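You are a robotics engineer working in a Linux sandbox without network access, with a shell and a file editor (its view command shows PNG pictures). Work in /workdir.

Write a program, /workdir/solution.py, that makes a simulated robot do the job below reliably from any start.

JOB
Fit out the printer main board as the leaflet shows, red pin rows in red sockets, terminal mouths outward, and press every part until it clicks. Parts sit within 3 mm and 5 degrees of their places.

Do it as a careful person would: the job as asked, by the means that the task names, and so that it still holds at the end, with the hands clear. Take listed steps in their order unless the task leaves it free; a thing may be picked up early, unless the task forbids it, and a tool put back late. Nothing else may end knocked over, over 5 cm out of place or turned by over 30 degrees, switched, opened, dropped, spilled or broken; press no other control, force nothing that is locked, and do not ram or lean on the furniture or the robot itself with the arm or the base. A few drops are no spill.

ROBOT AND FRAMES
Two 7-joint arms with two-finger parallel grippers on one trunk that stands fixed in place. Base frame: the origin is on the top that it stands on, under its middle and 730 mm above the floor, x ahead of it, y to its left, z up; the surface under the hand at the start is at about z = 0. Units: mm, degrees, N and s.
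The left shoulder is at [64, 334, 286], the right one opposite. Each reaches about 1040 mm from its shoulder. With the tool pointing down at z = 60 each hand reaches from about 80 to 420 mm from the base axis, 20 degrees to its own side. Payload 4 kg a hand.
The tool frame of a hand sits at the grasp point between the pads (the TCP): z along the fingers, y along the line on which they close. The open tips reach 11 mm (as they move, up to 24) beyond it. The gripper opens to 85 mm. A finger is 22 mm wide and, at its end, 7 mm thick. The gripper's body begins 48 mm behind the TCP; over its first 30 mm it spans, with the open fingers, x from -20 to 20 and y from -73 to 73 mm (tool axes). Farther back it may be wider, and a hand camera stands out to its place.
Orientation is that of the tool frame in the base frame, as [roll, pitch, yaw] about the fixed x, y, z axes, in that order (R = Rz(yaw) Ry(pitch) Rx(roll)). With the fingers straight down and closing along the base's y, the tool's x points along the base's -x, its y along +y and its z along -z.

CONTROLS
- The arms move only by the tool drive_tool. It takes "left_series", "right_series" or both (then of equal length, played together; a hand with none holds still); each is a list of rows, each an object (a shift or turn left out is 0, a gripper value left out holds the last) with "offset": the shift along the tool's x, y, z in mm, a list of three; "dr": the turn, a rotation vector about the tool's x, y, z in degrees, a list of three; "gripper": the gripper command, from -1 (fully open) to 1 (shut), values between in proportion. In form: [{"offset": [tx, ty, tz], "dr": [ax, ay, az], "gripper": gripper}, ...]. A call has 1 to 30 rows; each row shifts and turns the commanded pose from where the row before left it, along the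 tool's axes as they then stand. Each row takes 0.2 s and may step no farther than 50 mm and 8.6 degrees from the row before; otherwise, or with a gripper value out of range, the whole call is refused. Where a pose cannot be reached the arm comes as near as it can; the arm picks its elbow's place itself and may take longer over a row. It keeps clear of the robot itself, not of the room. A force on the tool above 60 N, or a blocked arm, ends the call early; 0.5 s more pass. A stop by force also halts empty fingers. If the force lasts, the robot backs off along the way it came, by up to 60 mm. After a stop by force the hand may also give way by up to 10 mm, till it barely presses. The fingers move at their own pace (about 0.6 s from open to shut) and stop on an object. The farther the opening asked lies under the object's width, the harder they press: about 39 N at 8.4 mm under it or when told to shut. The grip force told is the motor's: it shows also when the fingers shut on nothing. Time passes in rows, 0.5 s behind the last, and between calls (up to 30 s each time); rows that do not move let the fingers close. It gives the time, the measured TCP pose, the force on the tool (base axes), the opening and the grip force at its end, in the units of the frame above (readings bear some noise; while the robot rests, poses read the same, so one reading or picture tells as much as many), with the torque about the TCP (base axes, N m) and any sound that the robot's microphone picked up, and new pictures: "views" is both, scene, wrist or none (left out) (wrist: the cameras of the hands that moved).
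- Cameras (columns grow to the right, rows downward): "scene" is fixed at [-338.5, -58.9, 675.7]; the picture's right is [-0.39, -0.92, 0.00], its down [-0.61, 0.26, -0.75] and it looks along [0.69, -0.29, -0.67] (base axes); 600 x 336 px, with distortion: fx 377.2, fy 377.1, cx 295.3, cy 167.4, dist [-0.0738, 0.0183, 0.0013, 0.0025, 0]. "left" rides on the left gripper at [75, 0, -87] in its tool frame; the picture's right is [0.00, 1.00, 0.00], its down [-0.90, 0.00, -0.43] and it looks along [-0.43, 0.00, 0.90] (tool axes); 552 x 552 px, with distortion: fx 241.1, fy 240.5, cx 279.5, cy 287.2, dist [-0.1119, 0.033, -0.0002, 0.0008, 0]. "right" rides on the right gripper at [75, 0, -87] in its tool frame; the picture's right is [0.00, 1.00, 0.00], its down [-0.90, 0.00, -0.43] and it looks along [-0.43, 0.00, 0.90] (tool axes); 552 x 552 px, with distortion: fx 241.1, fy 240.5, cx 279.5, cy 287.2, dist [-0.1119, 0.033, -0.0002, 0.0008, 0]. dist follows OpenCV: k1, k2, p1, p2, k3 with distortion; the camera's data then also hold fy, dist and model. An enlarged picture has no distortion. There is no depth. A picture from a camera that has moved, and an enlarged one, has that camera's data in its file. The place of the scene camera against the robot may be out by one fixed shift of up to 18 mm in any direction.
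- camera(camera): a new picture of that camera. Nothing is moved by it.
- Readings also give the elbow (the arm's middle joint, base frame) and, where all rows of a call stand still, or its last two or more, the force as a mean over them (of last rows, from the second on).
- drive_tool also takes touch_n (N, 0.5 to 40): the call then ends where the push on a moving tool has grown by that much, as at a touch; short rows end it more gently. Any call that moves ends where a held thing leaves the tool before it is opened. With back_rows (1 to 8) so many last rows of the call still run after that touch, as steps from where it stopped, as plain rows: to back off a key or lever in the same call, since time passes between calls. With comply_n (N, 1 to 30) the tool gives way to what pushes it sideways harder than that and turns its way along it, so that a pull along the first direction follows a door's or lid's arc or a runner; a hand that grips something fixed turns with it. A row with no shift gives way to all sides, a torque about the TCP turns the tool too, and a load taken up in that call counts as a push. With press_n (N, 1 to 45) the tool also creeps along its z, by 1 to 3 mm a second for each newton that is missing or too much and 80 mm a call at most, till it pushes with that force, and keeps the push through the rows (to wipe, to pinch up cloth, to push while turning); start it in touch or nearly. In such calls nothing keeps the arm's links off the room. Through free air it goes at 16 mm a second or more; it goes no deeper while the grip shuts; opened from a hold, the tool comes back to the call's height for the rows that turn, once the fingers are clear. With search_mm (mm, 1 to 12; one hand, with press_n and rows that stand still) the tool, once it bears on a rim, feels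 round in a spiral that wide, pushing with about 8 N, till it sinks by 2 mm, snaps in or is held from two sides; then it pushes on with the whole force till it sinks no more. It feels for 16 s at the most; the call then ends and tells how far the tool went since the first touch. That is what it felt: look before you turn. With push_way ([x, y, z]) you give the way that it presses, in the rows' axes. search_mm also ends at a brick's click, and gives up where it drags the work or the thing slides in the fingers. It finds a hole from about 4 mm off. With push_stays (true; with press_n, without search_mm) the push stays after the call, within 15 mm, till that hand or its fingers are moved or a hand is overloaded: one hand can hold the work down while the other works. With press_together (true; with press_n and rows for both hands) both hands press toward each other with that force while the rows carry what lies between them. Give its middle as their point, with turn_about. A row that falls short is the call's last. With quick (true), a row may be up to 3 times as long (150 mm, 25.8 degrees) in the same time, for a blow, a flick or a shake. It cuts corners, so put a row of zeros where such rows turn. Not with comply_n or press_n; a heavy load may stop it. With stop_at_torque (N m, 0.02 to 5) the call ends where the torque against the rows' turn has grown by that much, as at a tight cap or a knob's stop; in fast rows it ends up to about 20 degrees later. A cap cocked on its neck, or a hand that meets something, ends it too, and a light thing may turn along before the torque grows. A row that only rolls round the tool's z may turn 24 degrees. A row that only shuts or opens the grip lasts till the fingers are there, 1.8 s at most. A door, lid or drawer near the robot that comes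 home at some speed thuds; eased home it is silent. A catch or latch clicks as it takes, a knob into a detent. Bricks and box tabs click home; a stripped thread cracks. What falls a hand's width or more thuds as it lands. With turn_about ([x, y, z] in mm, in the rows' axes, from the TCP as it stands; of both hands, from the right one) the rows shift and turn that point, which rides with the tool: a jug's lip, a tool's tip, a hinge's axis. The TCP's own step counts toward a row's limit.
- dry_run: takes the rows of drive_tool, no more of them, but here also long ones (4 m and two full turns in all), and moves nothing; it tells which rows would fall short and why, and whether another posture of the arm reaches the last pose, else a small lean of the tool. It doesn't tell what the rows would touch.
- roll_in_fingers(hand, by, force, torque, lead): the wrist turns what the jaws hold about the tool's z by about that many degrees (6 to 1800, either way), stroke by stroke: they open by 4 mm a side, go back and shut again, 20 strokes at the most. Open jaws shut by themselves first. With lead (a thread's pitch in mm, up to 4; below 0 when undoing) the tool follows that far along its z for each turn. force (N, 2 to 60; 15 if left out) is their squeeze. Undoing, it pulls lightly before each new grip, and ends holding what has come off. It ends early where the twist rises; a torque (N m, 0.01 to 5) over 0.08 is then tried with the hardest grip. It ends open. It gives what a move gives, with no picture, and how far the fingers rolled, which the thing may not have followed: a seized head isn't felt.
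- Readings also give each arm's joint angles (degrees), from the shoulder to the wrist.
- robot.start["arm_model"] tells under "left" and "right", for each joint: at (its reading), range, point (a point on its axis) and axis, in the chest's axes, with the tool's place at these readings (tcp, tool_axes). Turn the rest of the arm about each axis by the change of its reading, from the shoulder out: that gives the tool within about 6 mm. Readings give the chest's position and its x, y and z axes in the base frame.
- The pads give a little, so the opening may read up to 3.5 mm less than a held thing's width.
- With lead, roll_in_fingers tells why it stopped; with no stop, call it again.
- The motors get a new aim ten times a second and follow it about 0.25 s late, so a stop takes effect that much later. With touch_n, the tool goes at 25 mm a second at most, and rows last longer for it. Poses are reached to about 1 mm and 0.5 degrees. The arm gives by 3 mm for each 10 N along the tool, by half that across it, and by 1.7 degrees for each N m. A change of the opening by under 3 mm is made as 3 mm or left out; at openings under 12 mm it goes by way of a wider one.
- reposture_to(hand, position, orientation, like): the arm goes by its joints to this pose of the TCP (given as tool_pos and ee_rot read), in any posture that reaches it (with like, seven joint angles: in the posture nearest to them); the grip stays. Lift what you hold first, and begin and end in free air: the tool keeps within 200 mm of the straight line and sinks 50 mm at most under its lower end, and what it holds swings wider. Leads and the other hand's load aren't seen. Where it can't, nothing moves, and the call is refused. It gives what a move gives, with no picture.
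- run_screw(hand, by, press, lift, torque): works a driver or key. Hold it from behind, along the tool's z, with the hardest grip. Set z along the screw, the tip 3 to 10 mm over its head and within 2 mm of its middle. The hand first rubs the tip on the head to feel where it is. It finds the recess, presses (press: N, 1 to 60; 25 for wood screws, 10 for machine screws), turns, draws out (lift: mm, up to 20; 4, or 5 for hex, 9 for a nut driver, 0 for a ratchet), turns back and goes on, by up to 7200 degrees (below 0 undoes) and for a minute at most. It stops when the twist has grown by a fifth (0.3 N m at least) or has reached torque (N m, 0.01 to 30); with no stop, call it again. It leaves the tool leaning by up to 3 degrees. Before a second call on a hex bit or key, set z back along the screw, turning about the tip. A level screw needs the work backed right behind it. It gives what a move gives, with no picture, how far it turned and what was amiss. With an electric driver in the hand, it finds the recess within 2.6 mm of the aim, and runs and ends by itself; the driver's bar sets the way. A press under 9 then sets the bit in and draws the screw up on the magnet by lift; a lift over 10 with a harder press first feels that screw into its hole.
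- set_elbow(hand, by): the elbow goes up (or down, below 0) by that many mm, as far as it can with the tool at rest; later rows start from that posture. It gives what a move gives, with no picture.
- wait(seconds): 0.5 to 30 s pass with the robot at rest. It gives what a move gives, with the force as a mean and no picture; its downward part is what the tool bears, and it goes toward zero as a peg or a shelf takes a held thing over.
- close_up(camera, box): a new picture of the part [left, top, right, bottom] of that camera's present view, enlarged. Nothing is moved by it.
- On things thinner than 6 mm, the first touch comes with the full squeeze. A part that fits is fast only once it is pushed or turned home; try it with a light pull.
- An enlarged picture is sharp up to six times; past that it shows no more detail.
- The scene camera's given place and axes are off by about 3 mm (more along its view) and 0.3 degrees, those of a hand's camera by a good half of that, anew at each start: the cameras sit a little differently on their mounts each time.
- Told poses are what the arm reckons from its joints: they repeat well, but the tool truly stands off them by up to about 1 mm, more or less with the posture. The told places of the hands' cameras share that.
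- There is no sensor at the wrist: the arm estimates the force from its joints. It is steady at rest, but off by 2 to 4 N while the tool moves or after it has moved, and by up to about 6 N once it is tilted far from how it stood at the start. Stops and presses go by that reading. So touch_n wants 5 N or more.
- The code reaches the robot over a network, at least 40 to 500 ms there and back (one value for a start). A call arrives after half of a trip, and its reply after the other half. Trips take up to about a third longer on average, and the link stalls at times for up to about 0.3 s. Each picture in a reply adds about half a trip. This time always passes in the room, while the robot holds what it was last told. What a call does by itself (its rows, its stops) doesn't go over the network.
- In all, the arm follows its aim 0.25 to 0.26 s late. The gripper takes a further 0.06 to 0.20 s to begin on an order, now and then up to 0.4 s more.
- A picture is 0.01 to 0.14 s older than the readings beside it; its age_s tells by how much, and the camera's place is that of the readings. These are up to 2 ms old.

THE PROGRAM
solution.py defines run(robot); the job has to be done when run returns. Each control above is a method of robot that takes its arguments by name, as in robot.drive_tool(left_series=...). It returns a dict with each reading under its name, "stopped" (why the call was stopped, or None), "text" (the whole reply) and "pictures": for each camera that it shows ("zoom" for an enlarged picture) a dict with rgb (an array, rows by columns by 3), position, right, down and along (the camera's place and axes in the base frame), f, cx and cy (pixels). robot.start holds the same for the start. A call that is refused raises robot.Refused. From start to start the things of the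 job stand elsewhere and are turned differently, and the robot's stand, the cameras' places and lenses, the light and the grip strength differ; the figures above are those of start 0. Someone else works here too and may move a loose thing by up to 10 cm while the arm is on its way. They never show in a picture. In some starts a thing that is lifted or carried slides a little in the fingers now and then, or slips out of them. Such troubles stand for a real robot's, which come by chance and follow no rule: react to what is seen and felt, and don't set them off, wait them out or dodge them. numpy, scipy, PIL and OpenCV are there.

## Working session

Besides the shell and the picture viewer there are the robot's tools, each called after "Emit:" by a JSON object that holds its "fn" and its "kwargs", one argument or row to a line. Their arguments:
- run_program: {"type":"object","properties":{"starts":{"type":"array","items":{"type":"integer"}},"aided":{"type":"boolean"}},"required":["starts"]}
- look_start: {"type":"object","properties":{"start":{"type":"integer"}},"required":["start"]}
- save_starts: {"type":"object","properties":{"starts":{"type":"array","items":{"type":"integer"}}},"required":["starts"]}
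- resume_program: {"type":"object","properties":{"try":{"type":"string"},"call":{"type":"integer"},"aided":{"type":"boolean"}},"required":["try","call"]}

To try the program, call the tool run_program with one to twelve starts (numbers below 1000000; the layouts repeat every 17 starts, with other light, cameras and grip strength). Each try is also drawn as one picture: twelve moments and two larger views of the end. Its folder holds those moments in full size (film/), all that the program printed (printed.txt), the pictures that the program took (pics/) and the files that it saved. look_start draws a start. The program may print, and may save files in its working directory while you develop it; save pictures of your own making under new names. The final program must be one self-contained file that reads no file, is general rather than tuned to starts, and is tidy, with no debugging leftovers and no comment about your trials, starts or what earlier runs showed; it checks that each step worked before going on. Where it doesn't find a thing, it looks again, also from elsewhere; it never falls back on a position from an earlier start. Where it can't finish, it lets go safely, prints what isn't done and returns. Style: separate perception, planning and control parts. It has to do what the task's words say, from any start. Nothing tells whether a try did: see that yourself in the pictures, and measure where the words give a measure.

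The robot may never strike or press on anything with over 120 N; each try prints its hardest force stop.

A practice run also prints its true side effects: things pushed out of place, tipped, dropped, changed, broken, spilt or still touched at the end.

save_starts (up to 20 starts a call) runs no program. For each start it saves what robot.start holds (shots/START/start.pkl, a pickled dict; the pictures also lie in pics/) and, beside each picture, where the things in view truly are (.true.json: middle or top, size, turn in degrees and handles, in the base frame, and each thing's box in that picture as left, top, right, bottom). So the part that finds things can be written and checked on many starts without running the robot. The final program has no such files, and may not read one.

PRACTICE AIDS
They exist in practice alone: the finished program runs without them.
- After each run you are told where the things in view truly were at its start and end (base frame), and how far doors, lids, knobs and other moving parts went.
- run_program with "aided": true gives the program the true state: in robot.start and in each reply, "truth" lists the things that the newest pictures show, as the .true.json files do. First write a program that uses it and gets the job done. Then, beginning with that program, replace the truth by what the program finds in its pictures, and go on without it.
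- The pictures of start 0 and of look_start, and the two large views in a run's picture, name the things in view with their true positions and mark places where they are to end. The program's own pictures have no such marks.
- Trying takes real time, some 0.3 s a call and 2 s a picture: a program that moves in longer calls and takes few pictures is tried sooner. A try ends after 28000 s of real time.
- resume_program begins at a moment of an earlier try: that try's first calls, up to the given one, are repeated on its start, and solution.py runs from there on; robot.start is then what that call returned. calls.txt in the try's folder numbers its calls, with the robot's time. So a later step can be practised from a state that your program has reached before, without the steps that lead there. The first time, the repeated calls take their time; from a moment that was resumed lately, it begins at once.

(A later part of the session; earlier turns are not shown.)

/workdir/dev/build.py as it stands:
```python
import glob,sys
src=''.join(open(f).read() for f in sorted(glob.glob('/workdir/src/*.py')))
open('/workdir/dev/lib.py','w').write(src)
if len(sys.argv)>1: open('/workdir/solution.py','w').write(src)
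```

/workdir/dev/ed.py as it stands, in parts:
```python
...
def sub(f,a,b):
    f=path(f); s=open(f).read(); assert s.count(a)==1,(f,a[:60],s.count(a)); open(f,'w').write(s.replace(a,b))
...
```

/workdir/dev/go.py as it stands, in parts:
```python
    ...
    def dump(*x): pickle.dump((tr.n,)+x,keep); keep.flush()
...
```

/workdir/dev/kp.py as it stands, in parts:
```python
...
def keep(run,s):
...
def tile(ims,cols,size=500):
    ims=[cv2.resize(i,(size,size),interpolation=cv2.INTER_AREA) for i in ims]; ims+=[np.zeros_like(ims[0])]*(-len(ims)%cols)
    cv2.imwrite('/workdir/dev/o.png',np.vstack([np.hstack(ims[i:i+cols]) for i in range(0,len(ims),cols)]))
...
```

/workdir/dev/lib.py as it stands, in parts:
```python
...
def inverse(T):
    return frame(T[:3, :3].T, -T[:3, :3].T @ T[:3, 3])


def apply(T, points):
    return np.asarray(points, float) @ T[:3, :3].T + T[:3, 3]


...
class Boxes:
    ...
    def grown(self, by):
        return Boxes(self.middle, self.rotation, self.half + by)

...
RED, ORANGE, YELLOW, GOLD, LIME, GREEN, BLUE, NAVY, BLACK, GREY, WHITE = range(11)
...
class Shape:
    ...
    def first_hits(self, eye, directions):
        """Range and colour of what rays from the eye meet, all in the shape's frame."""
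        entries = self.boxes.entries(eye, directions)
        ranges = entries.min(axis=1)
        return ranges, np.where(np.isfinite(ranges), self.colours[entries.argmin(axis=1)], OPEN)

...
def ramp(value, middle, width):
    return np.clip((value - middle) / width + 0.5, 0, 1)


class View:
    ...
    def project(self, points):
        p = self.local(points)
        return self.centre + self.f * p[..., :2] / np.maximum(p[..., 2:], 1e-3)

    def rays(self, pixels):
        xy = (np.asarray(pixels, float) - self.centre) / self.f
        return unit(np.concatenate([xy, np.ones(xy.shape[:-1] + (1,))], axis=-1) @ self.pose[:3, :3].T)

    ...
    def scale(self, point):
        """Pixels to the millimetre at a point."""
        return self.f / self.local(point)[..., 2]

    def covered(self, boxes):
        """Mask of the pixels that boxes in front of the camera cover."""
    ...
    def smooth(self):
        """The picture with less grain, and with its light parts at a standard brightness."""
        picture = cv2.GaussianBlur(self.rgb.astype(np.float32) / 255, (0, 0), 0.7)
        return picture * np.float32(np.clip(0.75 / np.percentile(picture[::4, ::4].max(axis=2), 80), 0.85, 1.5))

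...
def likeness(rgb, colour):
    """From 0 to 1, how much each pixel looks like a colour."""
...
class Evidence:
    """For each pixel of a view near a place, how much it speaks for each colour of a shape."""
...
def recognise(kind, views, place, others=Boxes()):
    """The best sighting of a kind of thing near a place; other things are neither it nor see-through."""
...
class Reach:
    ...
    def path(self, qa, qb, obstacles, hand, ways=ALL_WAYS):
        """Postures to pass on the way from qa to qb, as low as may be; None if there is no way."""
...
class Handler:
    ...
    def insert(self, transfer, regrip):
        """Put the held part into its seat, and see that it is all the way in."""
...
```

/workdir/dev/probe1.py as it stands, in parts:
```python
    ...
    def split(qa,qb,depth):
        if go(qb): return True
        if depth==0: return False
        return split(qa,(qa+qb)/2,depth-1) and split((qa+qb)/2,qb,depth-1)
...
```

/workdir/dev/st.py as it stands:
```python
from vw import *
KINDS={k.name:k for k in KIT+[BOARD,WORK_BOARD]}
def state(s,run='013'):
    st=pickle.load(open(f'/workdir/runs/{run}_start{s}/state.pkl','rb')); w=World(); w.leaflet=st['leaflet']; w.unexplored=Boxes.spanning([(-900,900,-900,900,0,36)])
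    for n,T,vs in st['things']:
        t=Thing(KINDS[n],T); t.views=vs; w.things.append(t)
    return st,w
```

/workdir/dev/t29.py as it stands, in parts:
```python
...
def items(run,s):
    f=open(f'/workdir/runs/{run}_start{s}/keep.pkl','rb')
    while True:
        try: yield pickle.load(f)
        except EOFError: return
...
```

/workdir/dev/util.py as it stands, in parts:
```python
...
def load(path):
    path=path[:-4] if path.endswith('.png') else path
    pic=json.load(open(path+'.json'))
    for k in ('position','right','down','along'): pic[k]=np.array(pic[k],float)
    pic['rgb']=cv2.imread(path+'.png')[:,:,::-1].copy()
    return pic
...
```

```bash
cd /workdir; cat src/20_view.py src/12_parts.py; cat dev/kp.py; cat dev/t38.py
```

```text
# ======================================================================
# Perception: pictures and colours
# ======================================================================

# colour: hue, its spread, least saturation, least brightness
HUES = {RED: (0, 11, 0.32, 0.07), ORANGE: (23.5, 11.5, 0.28, 0.08), YELLOW: (50, 11, 0.36, 0.20),
        GOLD: (42, 14, 0.33, 0.08), LIME: (129, 12, 0.28, 0.07), GREEN: (140, 22, 0.17, 0.04),
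        BLUE: (217, 14, 0.50, 0.08), NAVY: (225, 16, 0.34, 0.08)}


def ramp(value, middle, width):
    return np.clip((value - middle) / width + 0.5, 0, 1)


class View:
    """A picture without distortion, with the pose of the camera that took it."""

    def __init__(self, rgb, f, cx, cy, told, mount_error, opening):
        self.rgb, self.f, self.centre = rgb, float(f), np.array([cx, cy], float)
        self.told, self.opening = told, opening
        self.tool = told @ inverse(CAMERA_MOUNT)
        self.fingers = finger_boxes(opening).grown(0.4).at(self.tool)
        self.arms = self.fingers    # all of the robot that may show
        self.correct(mount_error)

    def correct(self, mount_error):
        self.pose = self.told @ mount_error
        self.eye = self.pose[:3, 3]

    def local(self, points):
        return (np.asarray(points, float) - self.eye) @ self.pose[:3, :3]

    def project(self, points):
        p = self.local(points)
        return self.centre + self.f * p[..., :2] / np.maximum(p[..., 2:], 1e-3)

    def rays(self, pixels):
        xy = (np.asarray(pixels, float) - self.centre) / self.f
        return unit(np.concatenate([xy, np.ones(xy.shape[:-1] + (1,))], axis=-1) @ self.pose[:3, :3].T)

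    def on_level(self, pixels, z):
        """Where the pixels' rays meet the level z."""
        rays = self.rays(pixels)
        return self.eye + rays * ((z - self.eye[2]) / np.minimum(rays[..., 2:], -1e-3))

    def inside(self, pixels, border=0):
        rows, columns = self.rgb.shape[:2]
        u, v = pixels[..., 0], pixels[..., 1]
        return (u >= border) & (v >= border) & (u <= columns - 1 - border) & (v <= rows - 1 - border)

    def scale(self, point):
        """Pixels to the millimetre at a point."""
        return self.f / self.local(point)[..., 2]

    def covered(self, boxes):
        """Mask of the pixels that boxes in front of the camera cover."""
        rows, columns = self.rgb.shape[:2]
        pixels = np.stack(np.meshgrid(np.arange(1, columns, 3), np.arange(1, rows, 3)), axis=-1)
        rays = self.rays(pixels.reshape(-1, 2))
        mask = np.zeros(len(rays), bool)
        for i, (middle, half) in enumerate(zip(boxes.middle - self.eye, boxes.half)):
            toward = np.nonzero((rays @ middle) ** 2 >= middle @ middle - half @ half)[0]
            mask[toward] |= np.isfinite(boxes[[i]].entries(self.eye, rays[toward])[:, 0])
        return cv2.resize(mask.reshape(pixels.shape[:2]).astype(np.uint8), (columns, rows), interpolation=cv2.INTER_NEAREST) > 0

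    def smooth(self):
        """The picture with less grain, and with its light parts at a standard brightness."""
        picture = cv2.GaussianBlur(self.rgb.astype(np.float32) / 255, (0, 0), 0.7)
        return picture * np.float32(np.clip(0.75 / np.percentile(picture[::4, ::4].max(axis=2), 80), 0.85, 1.5))

    def sample(self, picture, points):
        """A picture's values where points in space show, and whether they show in it at all."""
        pixels = self.project(points)
        shown = self.inside(pixels) & (self.local(points)[..., 2] > 10)
        u, v = np.moveaxis(np.where(shown[..., None], pixels + 0.5, 0).astype(int), -1, 0)
        return picture[v, u], shown


def likeness(rgb, colour):
    """From 0 to 1, how much each pixel looks like a colour."""
    hsv = cv2.cvtColor(np.ascontiguousarray(rgb, np.float32).reshape(-1, 1, 3), cv2.COLOR_RGB2HSV)
    hue, saturation, value = np.moveaxis(hsv.reshape(np.shape(rgb)), -1, 0)
    if colour in HUES:
        middle, spread, pale, dark = HUES[colour]
        if colour in (ORANGE, YELLOW):
            hue = hue - 20 * (value - 0.65)     # these turn yellower in bright light
        off = np.abs((hue - middle + 180) % 360 - 180)
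        return ramp(-off, -spread, 6) * ramp(saturation, pale, 0.16) * ramp(value, dark, dark)
    if colour == BLACK:
        return ramp(-value, -0.40, 0.16) * ramp(-saturation * value, -0.09, 0.06)
    return ramp(-saturation, -0.24, 0.12) * ramp(value, 0.3 if colour == GREY else 0.42, 0.2)


def camera_pose(picture):
    axes = np.stack([picture["right"], picture["down"], picture["along"]], axis=1)
    return frame(Rotation.from_matrix(axes).as_matrix(), picture["position"])


# ======================================================================
# What is known beforehand: the kit and the leaflet's steps
# ======================================================================

ANY_WAY = np.array([aligning(Z, way) @ turn(Z, spin) for way in spread_directions(130) for spin in range(0, 360, 18)])
UPRIGHT = np.array([turn(Z, spin) for spin in range(0, 360, 4)])


class Kind:
    """A kind of thing: how it looks, the room it takes, and the sides (their normals) it can lie on.

    Its origin is in the middle of its underside. Its body may be gripped, its pins may not. It looks much the
    same when turned about z by a multiple of the period; twins are the other poses that it can be mistaken in.
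    Finger tips press it home on the middle of its top, unless it has other press points.
    """

    def __init__(self, name, shape, body, pins=(), marks=(), period=360, twins=(), rests=(Z,), ways=ANY_WAY, press_points=None):
        self.name, self.shape, self.marks = name, shape, marks
        self.body, self.solid = Boxes.spanning(body), Boxes.spanning(list(body) + list(pins))
        self.alike = [turn(Z, angle) for angle in range(0, 360, period)]
        self.twins, self.rests, self.ways = twins, rests, ways
        self.press_points = press_points or [shape.high * Z]


def span(length, width, z0, z1, x=0.0, y=0.0):
    return x - length / 2, x + length / 2, y - width / 2, y + width / 2, z0, z1


def half_turn(axis, z=0.0):
    return shift(z=z) @ frame(turn(axis, 180)) @ shift(z=-z)


def pin_rows(apart):
    """The two rows of pins under a module, the red one toward -x."""
    pieces = []
    for colour, x in ((RED, -apart / 2), (BLACK, apart / 2)):
        pieces += [(colour, *span(2.4, 20.25, 6, 8.5, x)), (colour, *span(2.4, 20.25, 10.1, 10.2, x))]
        pieces += [(GOLD, *span(0.64, 0.64, 0, 11.45, x, (i - 3.5) * 2.54)) for i in range(8)]
    return pieces


def fuse(name, colour):
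    pieces = [(colour, *span(18.4, 3.8, 6.6, 16.6)), (colour, *span(18.8, 5.2, 16.6, 18.9))]
    pieces += [(GREY, *span(5.35, 0.6, 0, 6.6, x)) for x in (-4.62, 4.62)]
    return Kind(name, Shape(pieces), [span(18.9, 4.2, 6.6, 16.6), span(19, 5.4, 16.6, 19)], [span(14.6, 0.7, 0, 6.6)],
                (colour,), 180, [half_turn(X, 12.75)], [turn(X, 86.6) @ Z, turn(X, -86.6) @ Z])


def terminal(name, colour, ways):
    """A terminal block, its mouths toward -y."""
    length, places = ways * 5.08 + 3.66, (np.arange(ways) - (ways - 1) / 2) * 5.08
    pieces = [(colour, *span(length, 12.65, 6.85, 20.5)), (colour, *span(length - 1.7, 9, 0, 6.85))]
    mouths = [(BLACK, *span(3.2, 0.2, 10.8, 15.5, x, -6.33)) for x in places]
    screws = [(GREY, *span(3, 3, 20.5, 21, x)) for x in places]
    return Kind(name, Shape(pieces + mouths, screws), [span(length - 1.7, 9, 0, 7), span(length + 0.2, 13, 7, 21)], [],
                (colour,), 180, [half_turn(Z)], [Z, Y, -Y, X, -X, -Z])


def pocket_rim(outer, inner, z0, z1, x=0.0, y=0.0):
    """The four walls between an outer and an inner length and width."""
    (a, b), (da, db) = np.add(outer, inner) / 4, np.subtract(outer, inner) / 2
    return [wall for side in (-1, 1)
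            for wall in (span(da, outer[1], z0, z1, x + side * a, y), span(outer[0], db, z0, z1, x, y + side * b))]


DRIVER = Kind("stepper driver",
              Shape(pin_rows(12.7) + [(WHITE, *span(15.1, 20.25, 8.5, 10.1)), (BLUE, *span(9.1, 12.95, 10.1, 22))]),
              [span(15.24, 20.32, 6, 10.1), span(9.1, 13, 10.1, 22)], [span(13.4, 18.5, 0, 11.5)],
              (BLUE, RED), rests=[Z, turn(Y, 104.4) @ Z, turn(Y, -104.4) @ Z, turn(X, 107.1) @ Z, turn(X, -107.1) @ Z, -Z])
RADIO = Kind("radio module",
             Shape(pin_rows(22.86) + [(NAVY, *span(25.7, 33.75, 8.5, 10.1)), (GREY, *span(13.9, 16.9, 10.1, 13.15, y=-0.5))]),
             [span(25.4, 20.32, 6, 8.5), span(25.7, 34, 8.5, 10.1), span(14, 18, 10.1, 13.2)], [span(23.5, 18.5, 0, 11.5)],
             (NAVY,), rests=[Z, turn(Y, 82.6) @ Z, turn(Y, -82.6) @ Z, -Z])
RED_FUSE, YELLOW_FUSE = fuse("red fuse", RED), fuse("yellow fuse", YELLOW)
GREEN_TERMINAL, ORANGE_TERMINAL = terminal("green terminal", LIME, 4), terminal("orange terminal", ORANGE, 2)
BRIDGE = Kind("fan bridge",
              Shape([(ORANGE, *piece) for piece in [span(164, 47.9, 0, 4.8)] + pocket_rim((46.9, 46.9), (42, 42), 4.8, 9)],
                    [(GREY, *span(28, 28, -0.02, 4.82))], spacing=2),
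              [span(164, 48, 0, 5)] + pocket_rim((47, 47), (41, 41), 5, 9), [], (ORANGE,), 180, ways=UPRIGHT,
              press_points=[(-55, 0, 5), (55, 0, 5)])
FAN = Kind("fan", Shape([(BLACK, *span(39.8, 39.8, 0, 13.7))], [(WHITE, *span(12, 12, 13, 13.75))], spacing=1.5),
           [span(40, 40, 0, 14)], [], (BLACK,), 90, [half_turn(X, 6.85)], [Z, X, -X, Y, -Y, -Z])

DRIVER_PLACES = [(x, 24) for x in (-48, -24, 0, 24, 48)]
RADIO_PLACE, FUSE_PLACES, GREEN_PLACE, ORANGE_PLACE = (-47, -26), [(-5, -19), (22, -19)], (8, -40), (52, -34)
POSTS = [(-75.5, 24), (75.5, 24)]


def main_board():
    sockets = [(colour, *span(4.1, 21.7, 10, 18.5, x + side * apart / 2, y))
               for (x, y), apart in [(place, 12.7) for place in DRIVER_PLACES] + [(RADIO_PLACE, 22.86)]
               for colour, side in ((RED, -1), (BLACK, 1))]
    sockets += [(BLACK, *span(20.5, 6.8, 10, 18, *place)) for place in FUSE_PLACES]
    headers = [(LIME, *span(26.2, 12.85, 10, 18, *GREEN_PLACE)), (ORANGE, *span(16.1, 12.85, 10, 18, *ORANGE_PLACE))]
    walls = pocket_rim((26.2, 12.85), (23, 9.7), 10, 18, *GREEN_PLACE) + [headers[1][1:]]
    stripes = [(colour, *span(20.3, 2.8, 10, 10.1, x, y - 5.3)) for colour, (x, y) in zip((RED, YELLOW), FUSE_PLACES)]
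    posts = [span(*size, *place) for place in POSTS for size in ((12, 12, 6, 43), (6.2, 6.2, 43, 53))]
    base, card, capacitors = span(164, 108, 0, 6), span(138, 98, 6, 10), span(104, 7, 10, 17.5, y=43)
    shape = Shape(sockets + headers + stripes + [(GREEN, *card)], [(GREY, *piece) for piece in posts + [base]], 1.5, 1500)
    return Kind("main board", shape, [piece[1:] for piece in sockets] + walls + posts + [base, card, capacitors],
                marks=(RED,), ways=UPRIGHT)


BOARD = main_board()
LEAFLET_SIZE, LEAFLET_LEAN = (420, 306), 30
WORK_BOARD_SIZE = (520, 220, 12)
WORK_BOARD_PIECES = [span(*WORK_BOARD_SIZE[:2], 0, 12)] + [span(10, 58, 12, 21.5, x, -70) for x in (-211, -121)]
FUSE_STANDS = [span(21.6, 7.8, 12, 19.5, x, 69.3) for x in (129, 184)]
WORK_BOARD = Kind("work board", Shape([(GREY, *piece) for piece in WORK_BOARD_PIECES], spacing=20), WORK_BOARD_PIECES + FUSE_STANDS)


class Seat:
    """Where a kind of part goes on its carrier, how deep it sinks in, and the turns that are all the same.

    The tool may slant from the part's axis by so many degrees as it puts the part in. A part that meets the seat's
    mouth sinks in under a push of so many newtons. A tight seat has a neighbour toward -x that leaves just room for a pad.
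    """

    def __init__(self, kind, carrier, place, depth, period=360, slant=30, entry=13, tight=False):
        self.kind, self.carrier, self.depth, self.slant, self.entry, self.tight = kind, carrier, depth, slant, entry, tight
        self.poses = [frame(turn(Z, angle), place) for angle in range(0, 360, period)]


STEPS = ([Seat(DRIVER, BOARD, (*place, 12.5), 6) for place in DRIVER_PLACES]
         + [Seat(RADIO, BOARD, (*RADIO_PLACE, 12.5), 6, entry=46)]
         + [Seat(RED_FUSE, BOARD, (*FUSE_PLACES[0], 11.4), 6.6, 180, 55, 29),
            Seat(YELLOW_FUSE, BOARD, (*FUSE_PLACES[1], 11.4), 6.6, 180, 55, 29, tight=True)]
         + [Seat(GREEN_TERMINAL, BOARD, (*GREEN_PLACE, 11.1), 6.9), Seat(ORANGE_TERMINAL, BOARD, (*ORANGE_PLACE, 11.1), 6.9),
            Seat(BRIDGE, BOARD, (0, 24, 43), 10, 180), Seat(FAN, BRIDGE, (0, 0, 5), 4, 90)])
KIT = [seat.kind for seat in STEPS]
CUES = {NAVY: [DRIVER, RADIO], ORANGE: [BRIDGE, ORANGE_TERMINAL], YELLOW: [YELLOW_FUSE], LIME: [GREEN_TERMINAL],
        BLACK: [FAN], RED: [RED_FUSE, DRIVER, RADIO]}


from st import *
def keep(run,s):
    f=open(glob.glob(f'/workdir/runs/*{run}_start{s}/keep.pkl')[-1],'rb'); out=[]
    def fat(v): v.rgb=cv2.imdecode(v.rgb,1); return v
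    while True:
        try: x=list(pickle.load(f))
        except (EOFError,pickle.UnpicklingError): return out
        if x[1]=='track': fat(x[4])
        if x[1]=='rec': [fat(v) for v in x[4]]
        out.append(x)
def planworld(x):
    w=World(); w.leaflet=x[4]; w.unexplored=Boxes.spanning([(-900,900,-900,900,0,36)])
    for n,T,seat in [y for y in x[3] if y[0] in KINDS]:
        t=Thing(KINDS[n],T); t.seat=None if seat is None else STEPS[seat]; w.things.append(t)
    return w,STEPS[x[2]]
def tile(ims,cols,size=500):
    ims=[cv2.resize(i,(size,size),interpolation=cv2.INTER_AREA) for i in ims]; ims+=[np.zeros_like(ims[0])]*(-len(ims)%cols)
    cv2.imwrite('/workdir/dev/o.png',np.vstack([np.hstack(ims[i:i+cols]) for i in range(0,len(ims),cols)]))
def crop(im,v,p,r,zoom=2):
    c=v.project(p)*zoom; h=int(r*v.scale(p)*zoom); return cv2.getRectSubPix(im,(2*h,2*h),(float(c[0]),float(c[1])))
if __name__=='__main__':
    # kp.py run start n[:kindprefix] ... 
    K=keep(sys.argv[1],sys.argv[2]); ims=[]
    for a in sys.argv[3:]:
        n,_,k=a.partition(':'); raw=k.endswith('!'); k=k.rstrip('!')
        for x in K:
            if x[0]!=int(n) or x[1]=='plan' or not x[2].startswith(k): continue
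            kind=KINDS[x[2]]; pose=x[-3]
            for v in [x[4]] if x[1]=='track' else x[4]:
                im=show(kind.shape,moved(pose,9999*Z*raw),v,3); im=crop(im,v,apply(pose,kind.shape.middle),min(kind.shape.radius*1.2+8,60),3)
                im=cv2.resize(im,(500,500),interpolation=cv2.INTER_AREA); cv2.putText(im,'%s %s'%(n,x[2]),(4,16),0,0.55,(255,255,0),2); ims.append(im)
            break
    tile(ims,3 if len(ims)!=4 else 2)
from t_plan import *
from kp import keep,planworld
np.set_printoptions(precision=3,suppress=True,linewidth=170)
for s,n in ((11,53),(16,34),(16,276)):
    x=[x for x in keep('022',s) if x[0]==n and x[1]=='plan'][0]; w,seat=planworld(x); c=Crew(Fake(s),w); p=w.loose(seat.kind)[0]
    S=w.settled(p.kind,p.pose); print(s,p.pose[2],S[2])
    for T in (p.pose,S):
        p.pose=T; P=Planner(c,seat); g=grips_of(p.kind)
        for goal,allowed,extra in P.sockets():
            for least,which,costs in P.families(p,g,allowed,extra):
                if g.slants[which[0]]<25:
                    a=g.crowding(which,p.pose,P.obstacles(p),True); b=P.seat_crowding(which,goal,p); i=(costs+a+b).argmin(); gr=g[which[i]]
                    pk=[P.pick_stop(arm,p,gr) for arm in P.arms]
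                    pt=[k and P.put_stop(arm,p.kind,gr,goal,p,goal[:3,2],k.posture) for arm,k in zip(P.arms,pk)]
                    if any(pk): print('  least %.1f'%least,len(which),apply(gr.tool,[(x,0,tip_reach(gr.width)) for x in (-11,11)])[:,1:].round(1).tolist(),'%.1f %.1f %.1f'%(costs[i],a[i],b[i]),[bool(k) for k in pk],[bool(k) for k in pt])
        print()
```

```bash
cd /workdir/dev; export OMP_NUM_THREADS=1; cat > t39.py <<'E'
from kp import *
import lib
K=[x for x in keep('021',4) if x[1]=='rec' and x[0] in (454,486,518)]
ims=[]
for x in K:
    kind=KINDS[x[2]]; place,views,others=x[3:6]
    print(x[0],x[2],place.round(1),len(views),len(others),x[-2:], apply(x[-3],kind.shape.middle).round(1))
    for v in views:
        e=Evidence(v,kind.shape,place,others.grown(0.5))
        L=e.likeness[YELLOW]; im=np.zeros((201,201,3),np.uint8); im[...,1]=np.nan_to_num(L)*255; im[np.isnan(L)]=(255,0,0); ims.append(im)
tile(ims,3,400)
E
python3 t39.py
```

```text
454 yellow fuse [ 276.9 -262.2   16. ] 2 30 [0.2532879710197449, 0.13113952235620077] [ 277.8 -262.4    0.7]
486 yellow fuse [ 271.1 -264.4   16. ] 2 30 [0.1358252763748169, 0.10145788392468229] [ 278.3 -268.     8.8]
518 yellow fuse [ 277.1 -262.3   16. ] 2 30 [0.15724048018455505, 0.15691802269818675] [ 270.5 -254.1   20.2]
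```

View /workdir/dev/o.png

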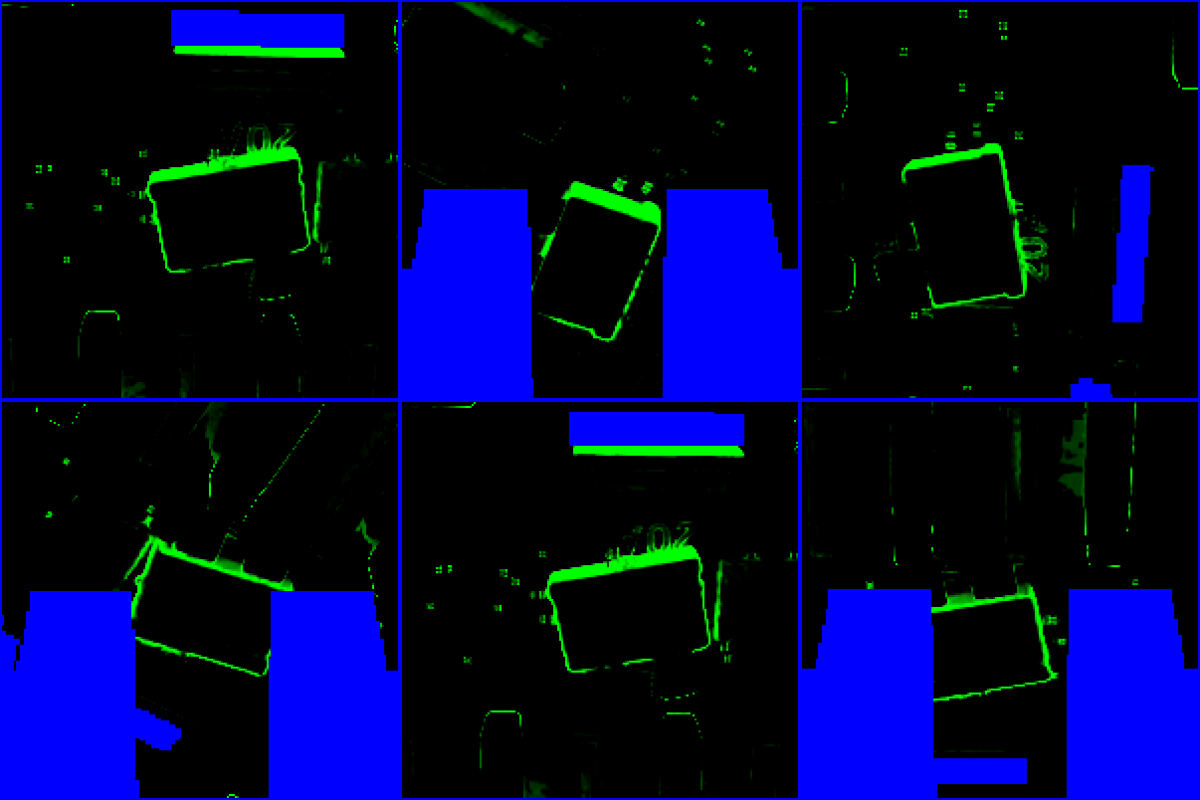

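```bash
cd /workdir/dev; export OMP_NUM_THREADS=1; cat > t39.py <<'E'
from kp import *
import lib
K=[x for x in keep('021',4) if x[1]=='rec' and x[0] in (454,486,518)]
for x in K:
    kind=KINDS[x[2]]; place,views,others=x[3:6]
    for v in views:
        u=v.project(np.array([274,-258,26.])).astype(int)
        a=v.smooth[u[1]-3:u[1]+3,u[0]-3:u[0]+3].mean((0,1)); r=v.rgb[u[1]-3:u[1]+3,u[0]-3:u[0]+3].mean((0,1))
        print(r.round(),(a/r*255).round(2)[0],cv2.cvtColor(a.reshape(1,1,3),cv2.COLOR_RGB2HSV).round(2))
E
python3 t39.py; cat t_col.py | head -60
```

```text
[239. 196.  40.] 1.5 [[[46.88  0.83  1.41]]]
[244. 208.  91.] 1.5 [[[45.92  0.63  1.43]]]
[230. 185.  38.] 1.5 [[[45.98  0.83  1.35]]]
[224. 187.  48.] 1.5 [[[47.55  0.79  1.32]]]
[233. 190.  39.] 1.5 [[[46.86  0.83  1.37]]]
[244. 203.  51.] 1.5 [[[47.22  0.79  1.44]]]
from m_board3 import *
sh,va=board(); 
S=Shape(sh[:-1],sh[-1:]+va,1.5)
names='RED ORANGE YELLOW GOLD LIME GREEN BLUE NAVY BLACK GREY WHITE'.split()
def pixels(S,T,v,er=2):
    g=np.stack(np.meshgrid(np.arange(0,552,2),np.arange(0,552,2)),-1); r=v.rays(g.reshape(-1,2))
    near=np.linalg.norm(g.reshape(-1,2)-v.project(apply(T,S.middle)),axis=1)<S.radius*v.scale(T[:3,3])*1.3
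    c=np.full(len(r),-1); c[near]=S.first_hits(apply(inverse(T),v.eye),r[near]@T[:3,:3])[1]; c=c.reshape(276,276); c[v.covered(v.fingers)[::2,::2]]=-1
    im=v.smooth()[::2,::2]
    return {k:im[cv2.erode((c==k).astype(np.uint8),np.ones((er+1,er+1)))>0] for k in set(S.colours)}
def white(vs):
    p=np.vstack([v.smooth()[::6,::6].reshape(-1,3) for v in vs]); m=p.max(1); ok=(m>0.35)&(m<0.95)&(np.ptp(p,axis=1)<0.25*m)
    return np.median(p[ok]/p[ok].mean(1,keepdims=True),axis=0)
def stat(p):
    h=cv2.cvtColor(p[:,None].astype(np.float32),cv2.COLOR_RGB2HSV)[:,0]; h[:,0]=(h[:,0]+60)%360-60
    return np.percentile(h,[10,50,90],axis=0)
if __name__=='__main__':
  for s in (0,1,2,3,5,6,7,8,10,12,15):
    D,tr=data(s); t=[t for t in tr if t['name']=='printer main board'][-1]
    for h in HANDS:
        vs=[v for v in D['board'] if v.hand==h]; w=white([v for v in D['survey'] if v.hand==h]); P={}
        for v in vs:
            T,sup=refine(S,tpose(t),[v],(2.5,1.5,0.8,0.5))
            if np.hypot(*eul(T)[:2])<1:
                for k,p in pixels(S,T,v).items(): P.setdefault(k,[]).append(p)
        line=''
        for k in (RED,ORANGE,GREEN):
            a=stat(np.vstack(P[k])/w); line+=' %s h%d %d %d s%.2f %.2f v%.2f %.2f'%(names[k][:3],*a[:,0],*a[:2,1],*a[:2,2])
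        print(s,h[0],w,white(vs),line)
```

```bash
cd /workdir/dev; export OMP_NUM_THREADS=1; cat > t40.py <<'E'
from kp import *
import matplotlib
E
python3 t40.py 2>&1 | tail -1; ls ../runs | wc -l; ls ../runs/*/keep.pkl | sed 's/.*runs\///;s/\/keep.pkl//' | tr '\n' ' '; du -sh ../runs; df -h /workdir | tail -1
```

```text
ModuleNotFoundError: No module named 'matplotlib'
75
015_start0 016_start0 017_start0 018_start0 018_start13 018_start6 018_start9 020_start0 020_start1 020_start13 020_start16 020_start3 020_start4 020_start5 020_start6 021_start0 021_start1 021_start11 021_start13 021_start14 021_start15 021_start16 021_start2 021_start4 021_start6 021_start7 021_start9 022_start0 022_start1 022_start11 022_start12 022_start13 022_start16 022_start3 022_start4 022_start5 022_start6 022_start7 022_start9 2.7G	../runs
/dev/vda        252G  4.5G   77G   6% /
```

```bash
cd /workdir/dev; export OMP_NUM_THREADS=1; cat > t40.py <<'E'
from kp import *
import os
out={YELLOW:[],ORANGE:[]}
for p in sorted(glob.glob('/workdir/runs/*/keep.pkl')):
    run,s=p.split('/')[-2].split('_start')
    if int(run)<18: continue
    try: K=keep(run,s)
    except Exception as e: print(p,e); continue
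    for x in K:
        if x[1]=='plan' or x[2] not in ('yellow fuse','orange terminal','fan bridge') or x[-1]<0.5: continue
        kind=KINDS[x[2]]; T=x[-3]; col=kind.marks[0]; S=kind.shape
        for v in [x[4]] if x[1]=='track' else x[4]:
            H,W=v.rgb.shape[:2]
            g=np.stack(np.meshgrid(np.arange(0,W,4),np.arange(0,H,4)),-1); r=v.rays(g.reshape(-1,2))
            near=np.linalg.norm(g.reshape(-1,2)-v.project(apply(T,S.middle)),axis=1)<S.radius*v.scale(T[:3,3])*1.3
            c=np.full(len(r),-1); c[near]=S.first_hits(apply(inverse(T),v.eye),r[near]@T[:3,:3])[1]; c=c.reshape(g.shape[:2]); c[v.covered(v.arms.grown(1))[::4,::4]]=-1
            m=cv2.erode((c==col).astype(np.uint8),np.ones((3,3)))>0
            raw=cv2.GaussianBlur(v.rgb.astype(np.float32)/255,(0,0),0.7)[::4,::4][m]
            if len(raw)<10: continue
            gain=float(np.median(v.smooth[::4,::4][m][:,0]/np.maximum(raw[:,0],1e-3)))
            raw=raw[np.random.randint(len(raw),size=150)]
            h=cv2.cvtColor(raw[:,None],cv2.COLOR_RGB2HSV)[:,0]
            out[col].append(np.column_stack([h,np.full(len(h),gain),np.full(len(h),int(s))]))
out={k:np.vstack(v) for k,v in out.items()}; pickle.dump(out,open('col.pkl','wb'))
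for k,a in out.items():
    print(k,len(a),np.percentile(a[:,3],[5,25,50,75,95]).round(2))
    a=a[(a[:,1]>0.3)&(a[:,0]<80)]
    for lo,hi in zip([0,.2,.3,.4,.5,.6,.7,.8,.9,.95,.98],[.2,.3,.4,.5,.6,.7,.8,.9,.95,.98,1.01]):
        b=a[(a[:,2]>=lo)&(a[:,2]<hi)]
        if len(b): print(' v',lo,len(b),np.percentile(b[:,0],[1,5,25,50,75,95,99]).round(1),np.percentile(b[:,1],[5,50]).round(2))
E
time python3 t40.py
```

```text
2 39000 [0.85 0.94 1.01 1.14 1.35]
 v 0 748 [31.5 35.9 38.4 40.  43.  49.3 52.4] [0.58 0.76]
 v 0.2 3368 [35.3 37.3 40.3 42.8 45.5 49.2 50.8] [0.6  0.82]
 v 0.3 2281 [35.8 37.3 40.9 43.4 45.1 48.4 50.2] [0.62 0.78]
 v 0.4 2412 [37.6 39.6 42.6 44.9 47.8 49.2 50.2] [0.64 0.78]
 v 0.5 2673 [39.8 41.3 43.9 46.5 47.9 49.  51.2] [0.61 0.76]
 v 0.6 3123 [41.6 43.3 46.2 48.2 49.7 51.  52.7] [0.61 0.77]
 v 0.7 6480 [44.1 45.3 49.  50.3 51.3 53.  53.7] [0.64 0.74]
 v 0.8 11041 [46.3 47.6 50.5 51.5 52.9 53.7 54. ] [0.58 0.72]
 v 0.9 4545 [46.8 47.6 51.  52.2 53.3 53.7 54.3] [0.6  0.72]
 v 0.95 1744 [48.8 49.4 50.7 51.7 52.7 53.6 54. ] [0.59 0.71]
 v 0.98 576 [48.9 51.  52.  53.1 53.8 54.8 55.5] [0.61 0.7 ]
1 33450 [0.85 0.94 1.   1.08 1.21]
 v 0 476 [ 3.8  6.5 12.  15.3 17.6 28.6 52.2] [0.36 0.79]
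 v 0.2 705 [ 7.  10.4 14.5 16.9 18.5 20.  22.8] [0.43 0.83]
 v 0.3 889 [10.8 13.5 16.6 18.1 19.3 20.8 22. ] [0.42 0.85]
 v 0.4 1515 [13.9 15.7 17.7 19.1 20.4 22.3 23.5] [0.5  0.83]
 v 0.5 2562 [15.2 16.7 18.6 19.7 20.6 22.8 23.5] [0.53 0.82]
 v 0.6 4495 [15.4 17.8 20.  21.2 22.6 24.1 24.9] [0.54 0.8 ]
 v 0.7 9269 [17.9 19.5 22.  23.4 24.7 27.4 28.3] [0.58 0.79]
 v 0.8 9354 [20.  21.1 23.3 24.8 26.6 29.1 30.7] [0.55 0.76]
 v 0.9 2184 [21.3 22.7 24.9 27.9 30.  33.2 38.9] [0.48 0.75]
 v 0.95 512 [22.7 24.5 28.2 31.4 32.6 34.  37.3] [0.5  0.74]
 v 0.98 344 [23.8 24.2 25.5 27.8 33.3 35.8 38.2] [0.57 0.69]
real	0m15.733s
user	0m15.245s
sys	0m0.596s
```

```bash
cd /workdir/dev; export OMP_NUM_THREADS=1; cat > t41.py <<'E'
from kp import *
out=pickle.load(open('col.pkl','rb'))
for cap in (9,1.0,0.9,0.85,0.8):
    line=''
    for k,a in out.items():
        a=a[(a[:,1]>0.3)&(a[:,0]<80)]
        for g in (a[:,3],1.5):
          v=a[:,2]*g; h=a[:,0]-20*(np.minimum(v,cap)-0.65)
          for c in (YELLOW,ORANGE):
            m,s,_,_=HUES[c]; L=ramp(-np.abs(h-m),-s,6); line+=' %d>%d %.3f'%(k,c,L.mean())
    print(cap,line)
E
python3 t41.py
```

```text
9  2>2 0.990 2>1 0.000 2>2 0.627 2>1 0.075 1>2 0.001 1>1 0.995 1>2 0.001 1>1 0.729
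1.0  2>2 0.991 2>1 0.000 2>2 0.942 2>1 0.003 1>2 0.001 1>1 0.995 1>2 0.001 1>1 0.949
0.9  2>2 0.995 2>1 0.000 2>2 0.967 2>1 0.001 1>2 0.001 1>1 0.997 1>2 0.001 1>1 0.981
0.85  2>2 0.996 2>1 0.000 2>2 0.974 2>1 0.001 1>2 0.001 1>1 0.997 1>2 0.001 1>1 0.988
0.8  2>2 0.997 2>1 0.000 2>2 0.981 2>1 0.001 1>2 0.001 1>1 0.997 1>2 0.001 1>1 0.992
```

```bash
cd /workdir; export OMP_NUM_THREADS=1; python3 - <<'E'
import sys; sys.path.insert(0,'dev')
from ed import *
sub('20_view.py',"hue = hue - 20 * (value - 0.65)     # these turn yellower in bright light","hue = hue - 20 * (np.minimum(value, 0.82) - 0.65)       # these turn yellower in bright light")
E
python3 dev/build.py; cd dev; cat > t39.py <<'E'
from kp import *
import lib
K=[x for x in keep('021',4) if x[1]=='rec' and x[0] in (454,486,518)]
for x in K:
    kind=KINDS[x[2]]; place,views,others=x[3:6]
    r=recognise(kind,views,place,others); print(r.match,r.support,apply(r.pose,kind.shape.middle).round(1))
E
python3 t39.py; cat ed.py
```

```text
0.9120233058929443 0.6786858636418428 [ 275.5 -257.4   25.3]
0.8862015008926392 0.6754265135986928 [ 275.4 -257.8   25.3]
0.8937468528747559 0.6912515819411897 [ 275.5 -257.6   25.2]
def path(f): return '/workdir/src/'+f+('' if f.endswith('.py') else '.py')
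def sub(f,a,b):
    f=path(f); s=open(f).read(); assert s.count(a)==1,(f,a[:60],s.count(a)); open(f,'w').write(s.replace(a,b))
def cut(f,a,b,new):
    """replace from a (incl) up to b (excl; None = end)"""
    f=path(f); s=open(f).read(); assert s.count(a)==1,(f,a[:60],s.count(a)); i=s.index(a); j=len(s) if b is None else s.index(b,i+1)
    open(f,'w').write(s[:i]+new+s[j:])
```

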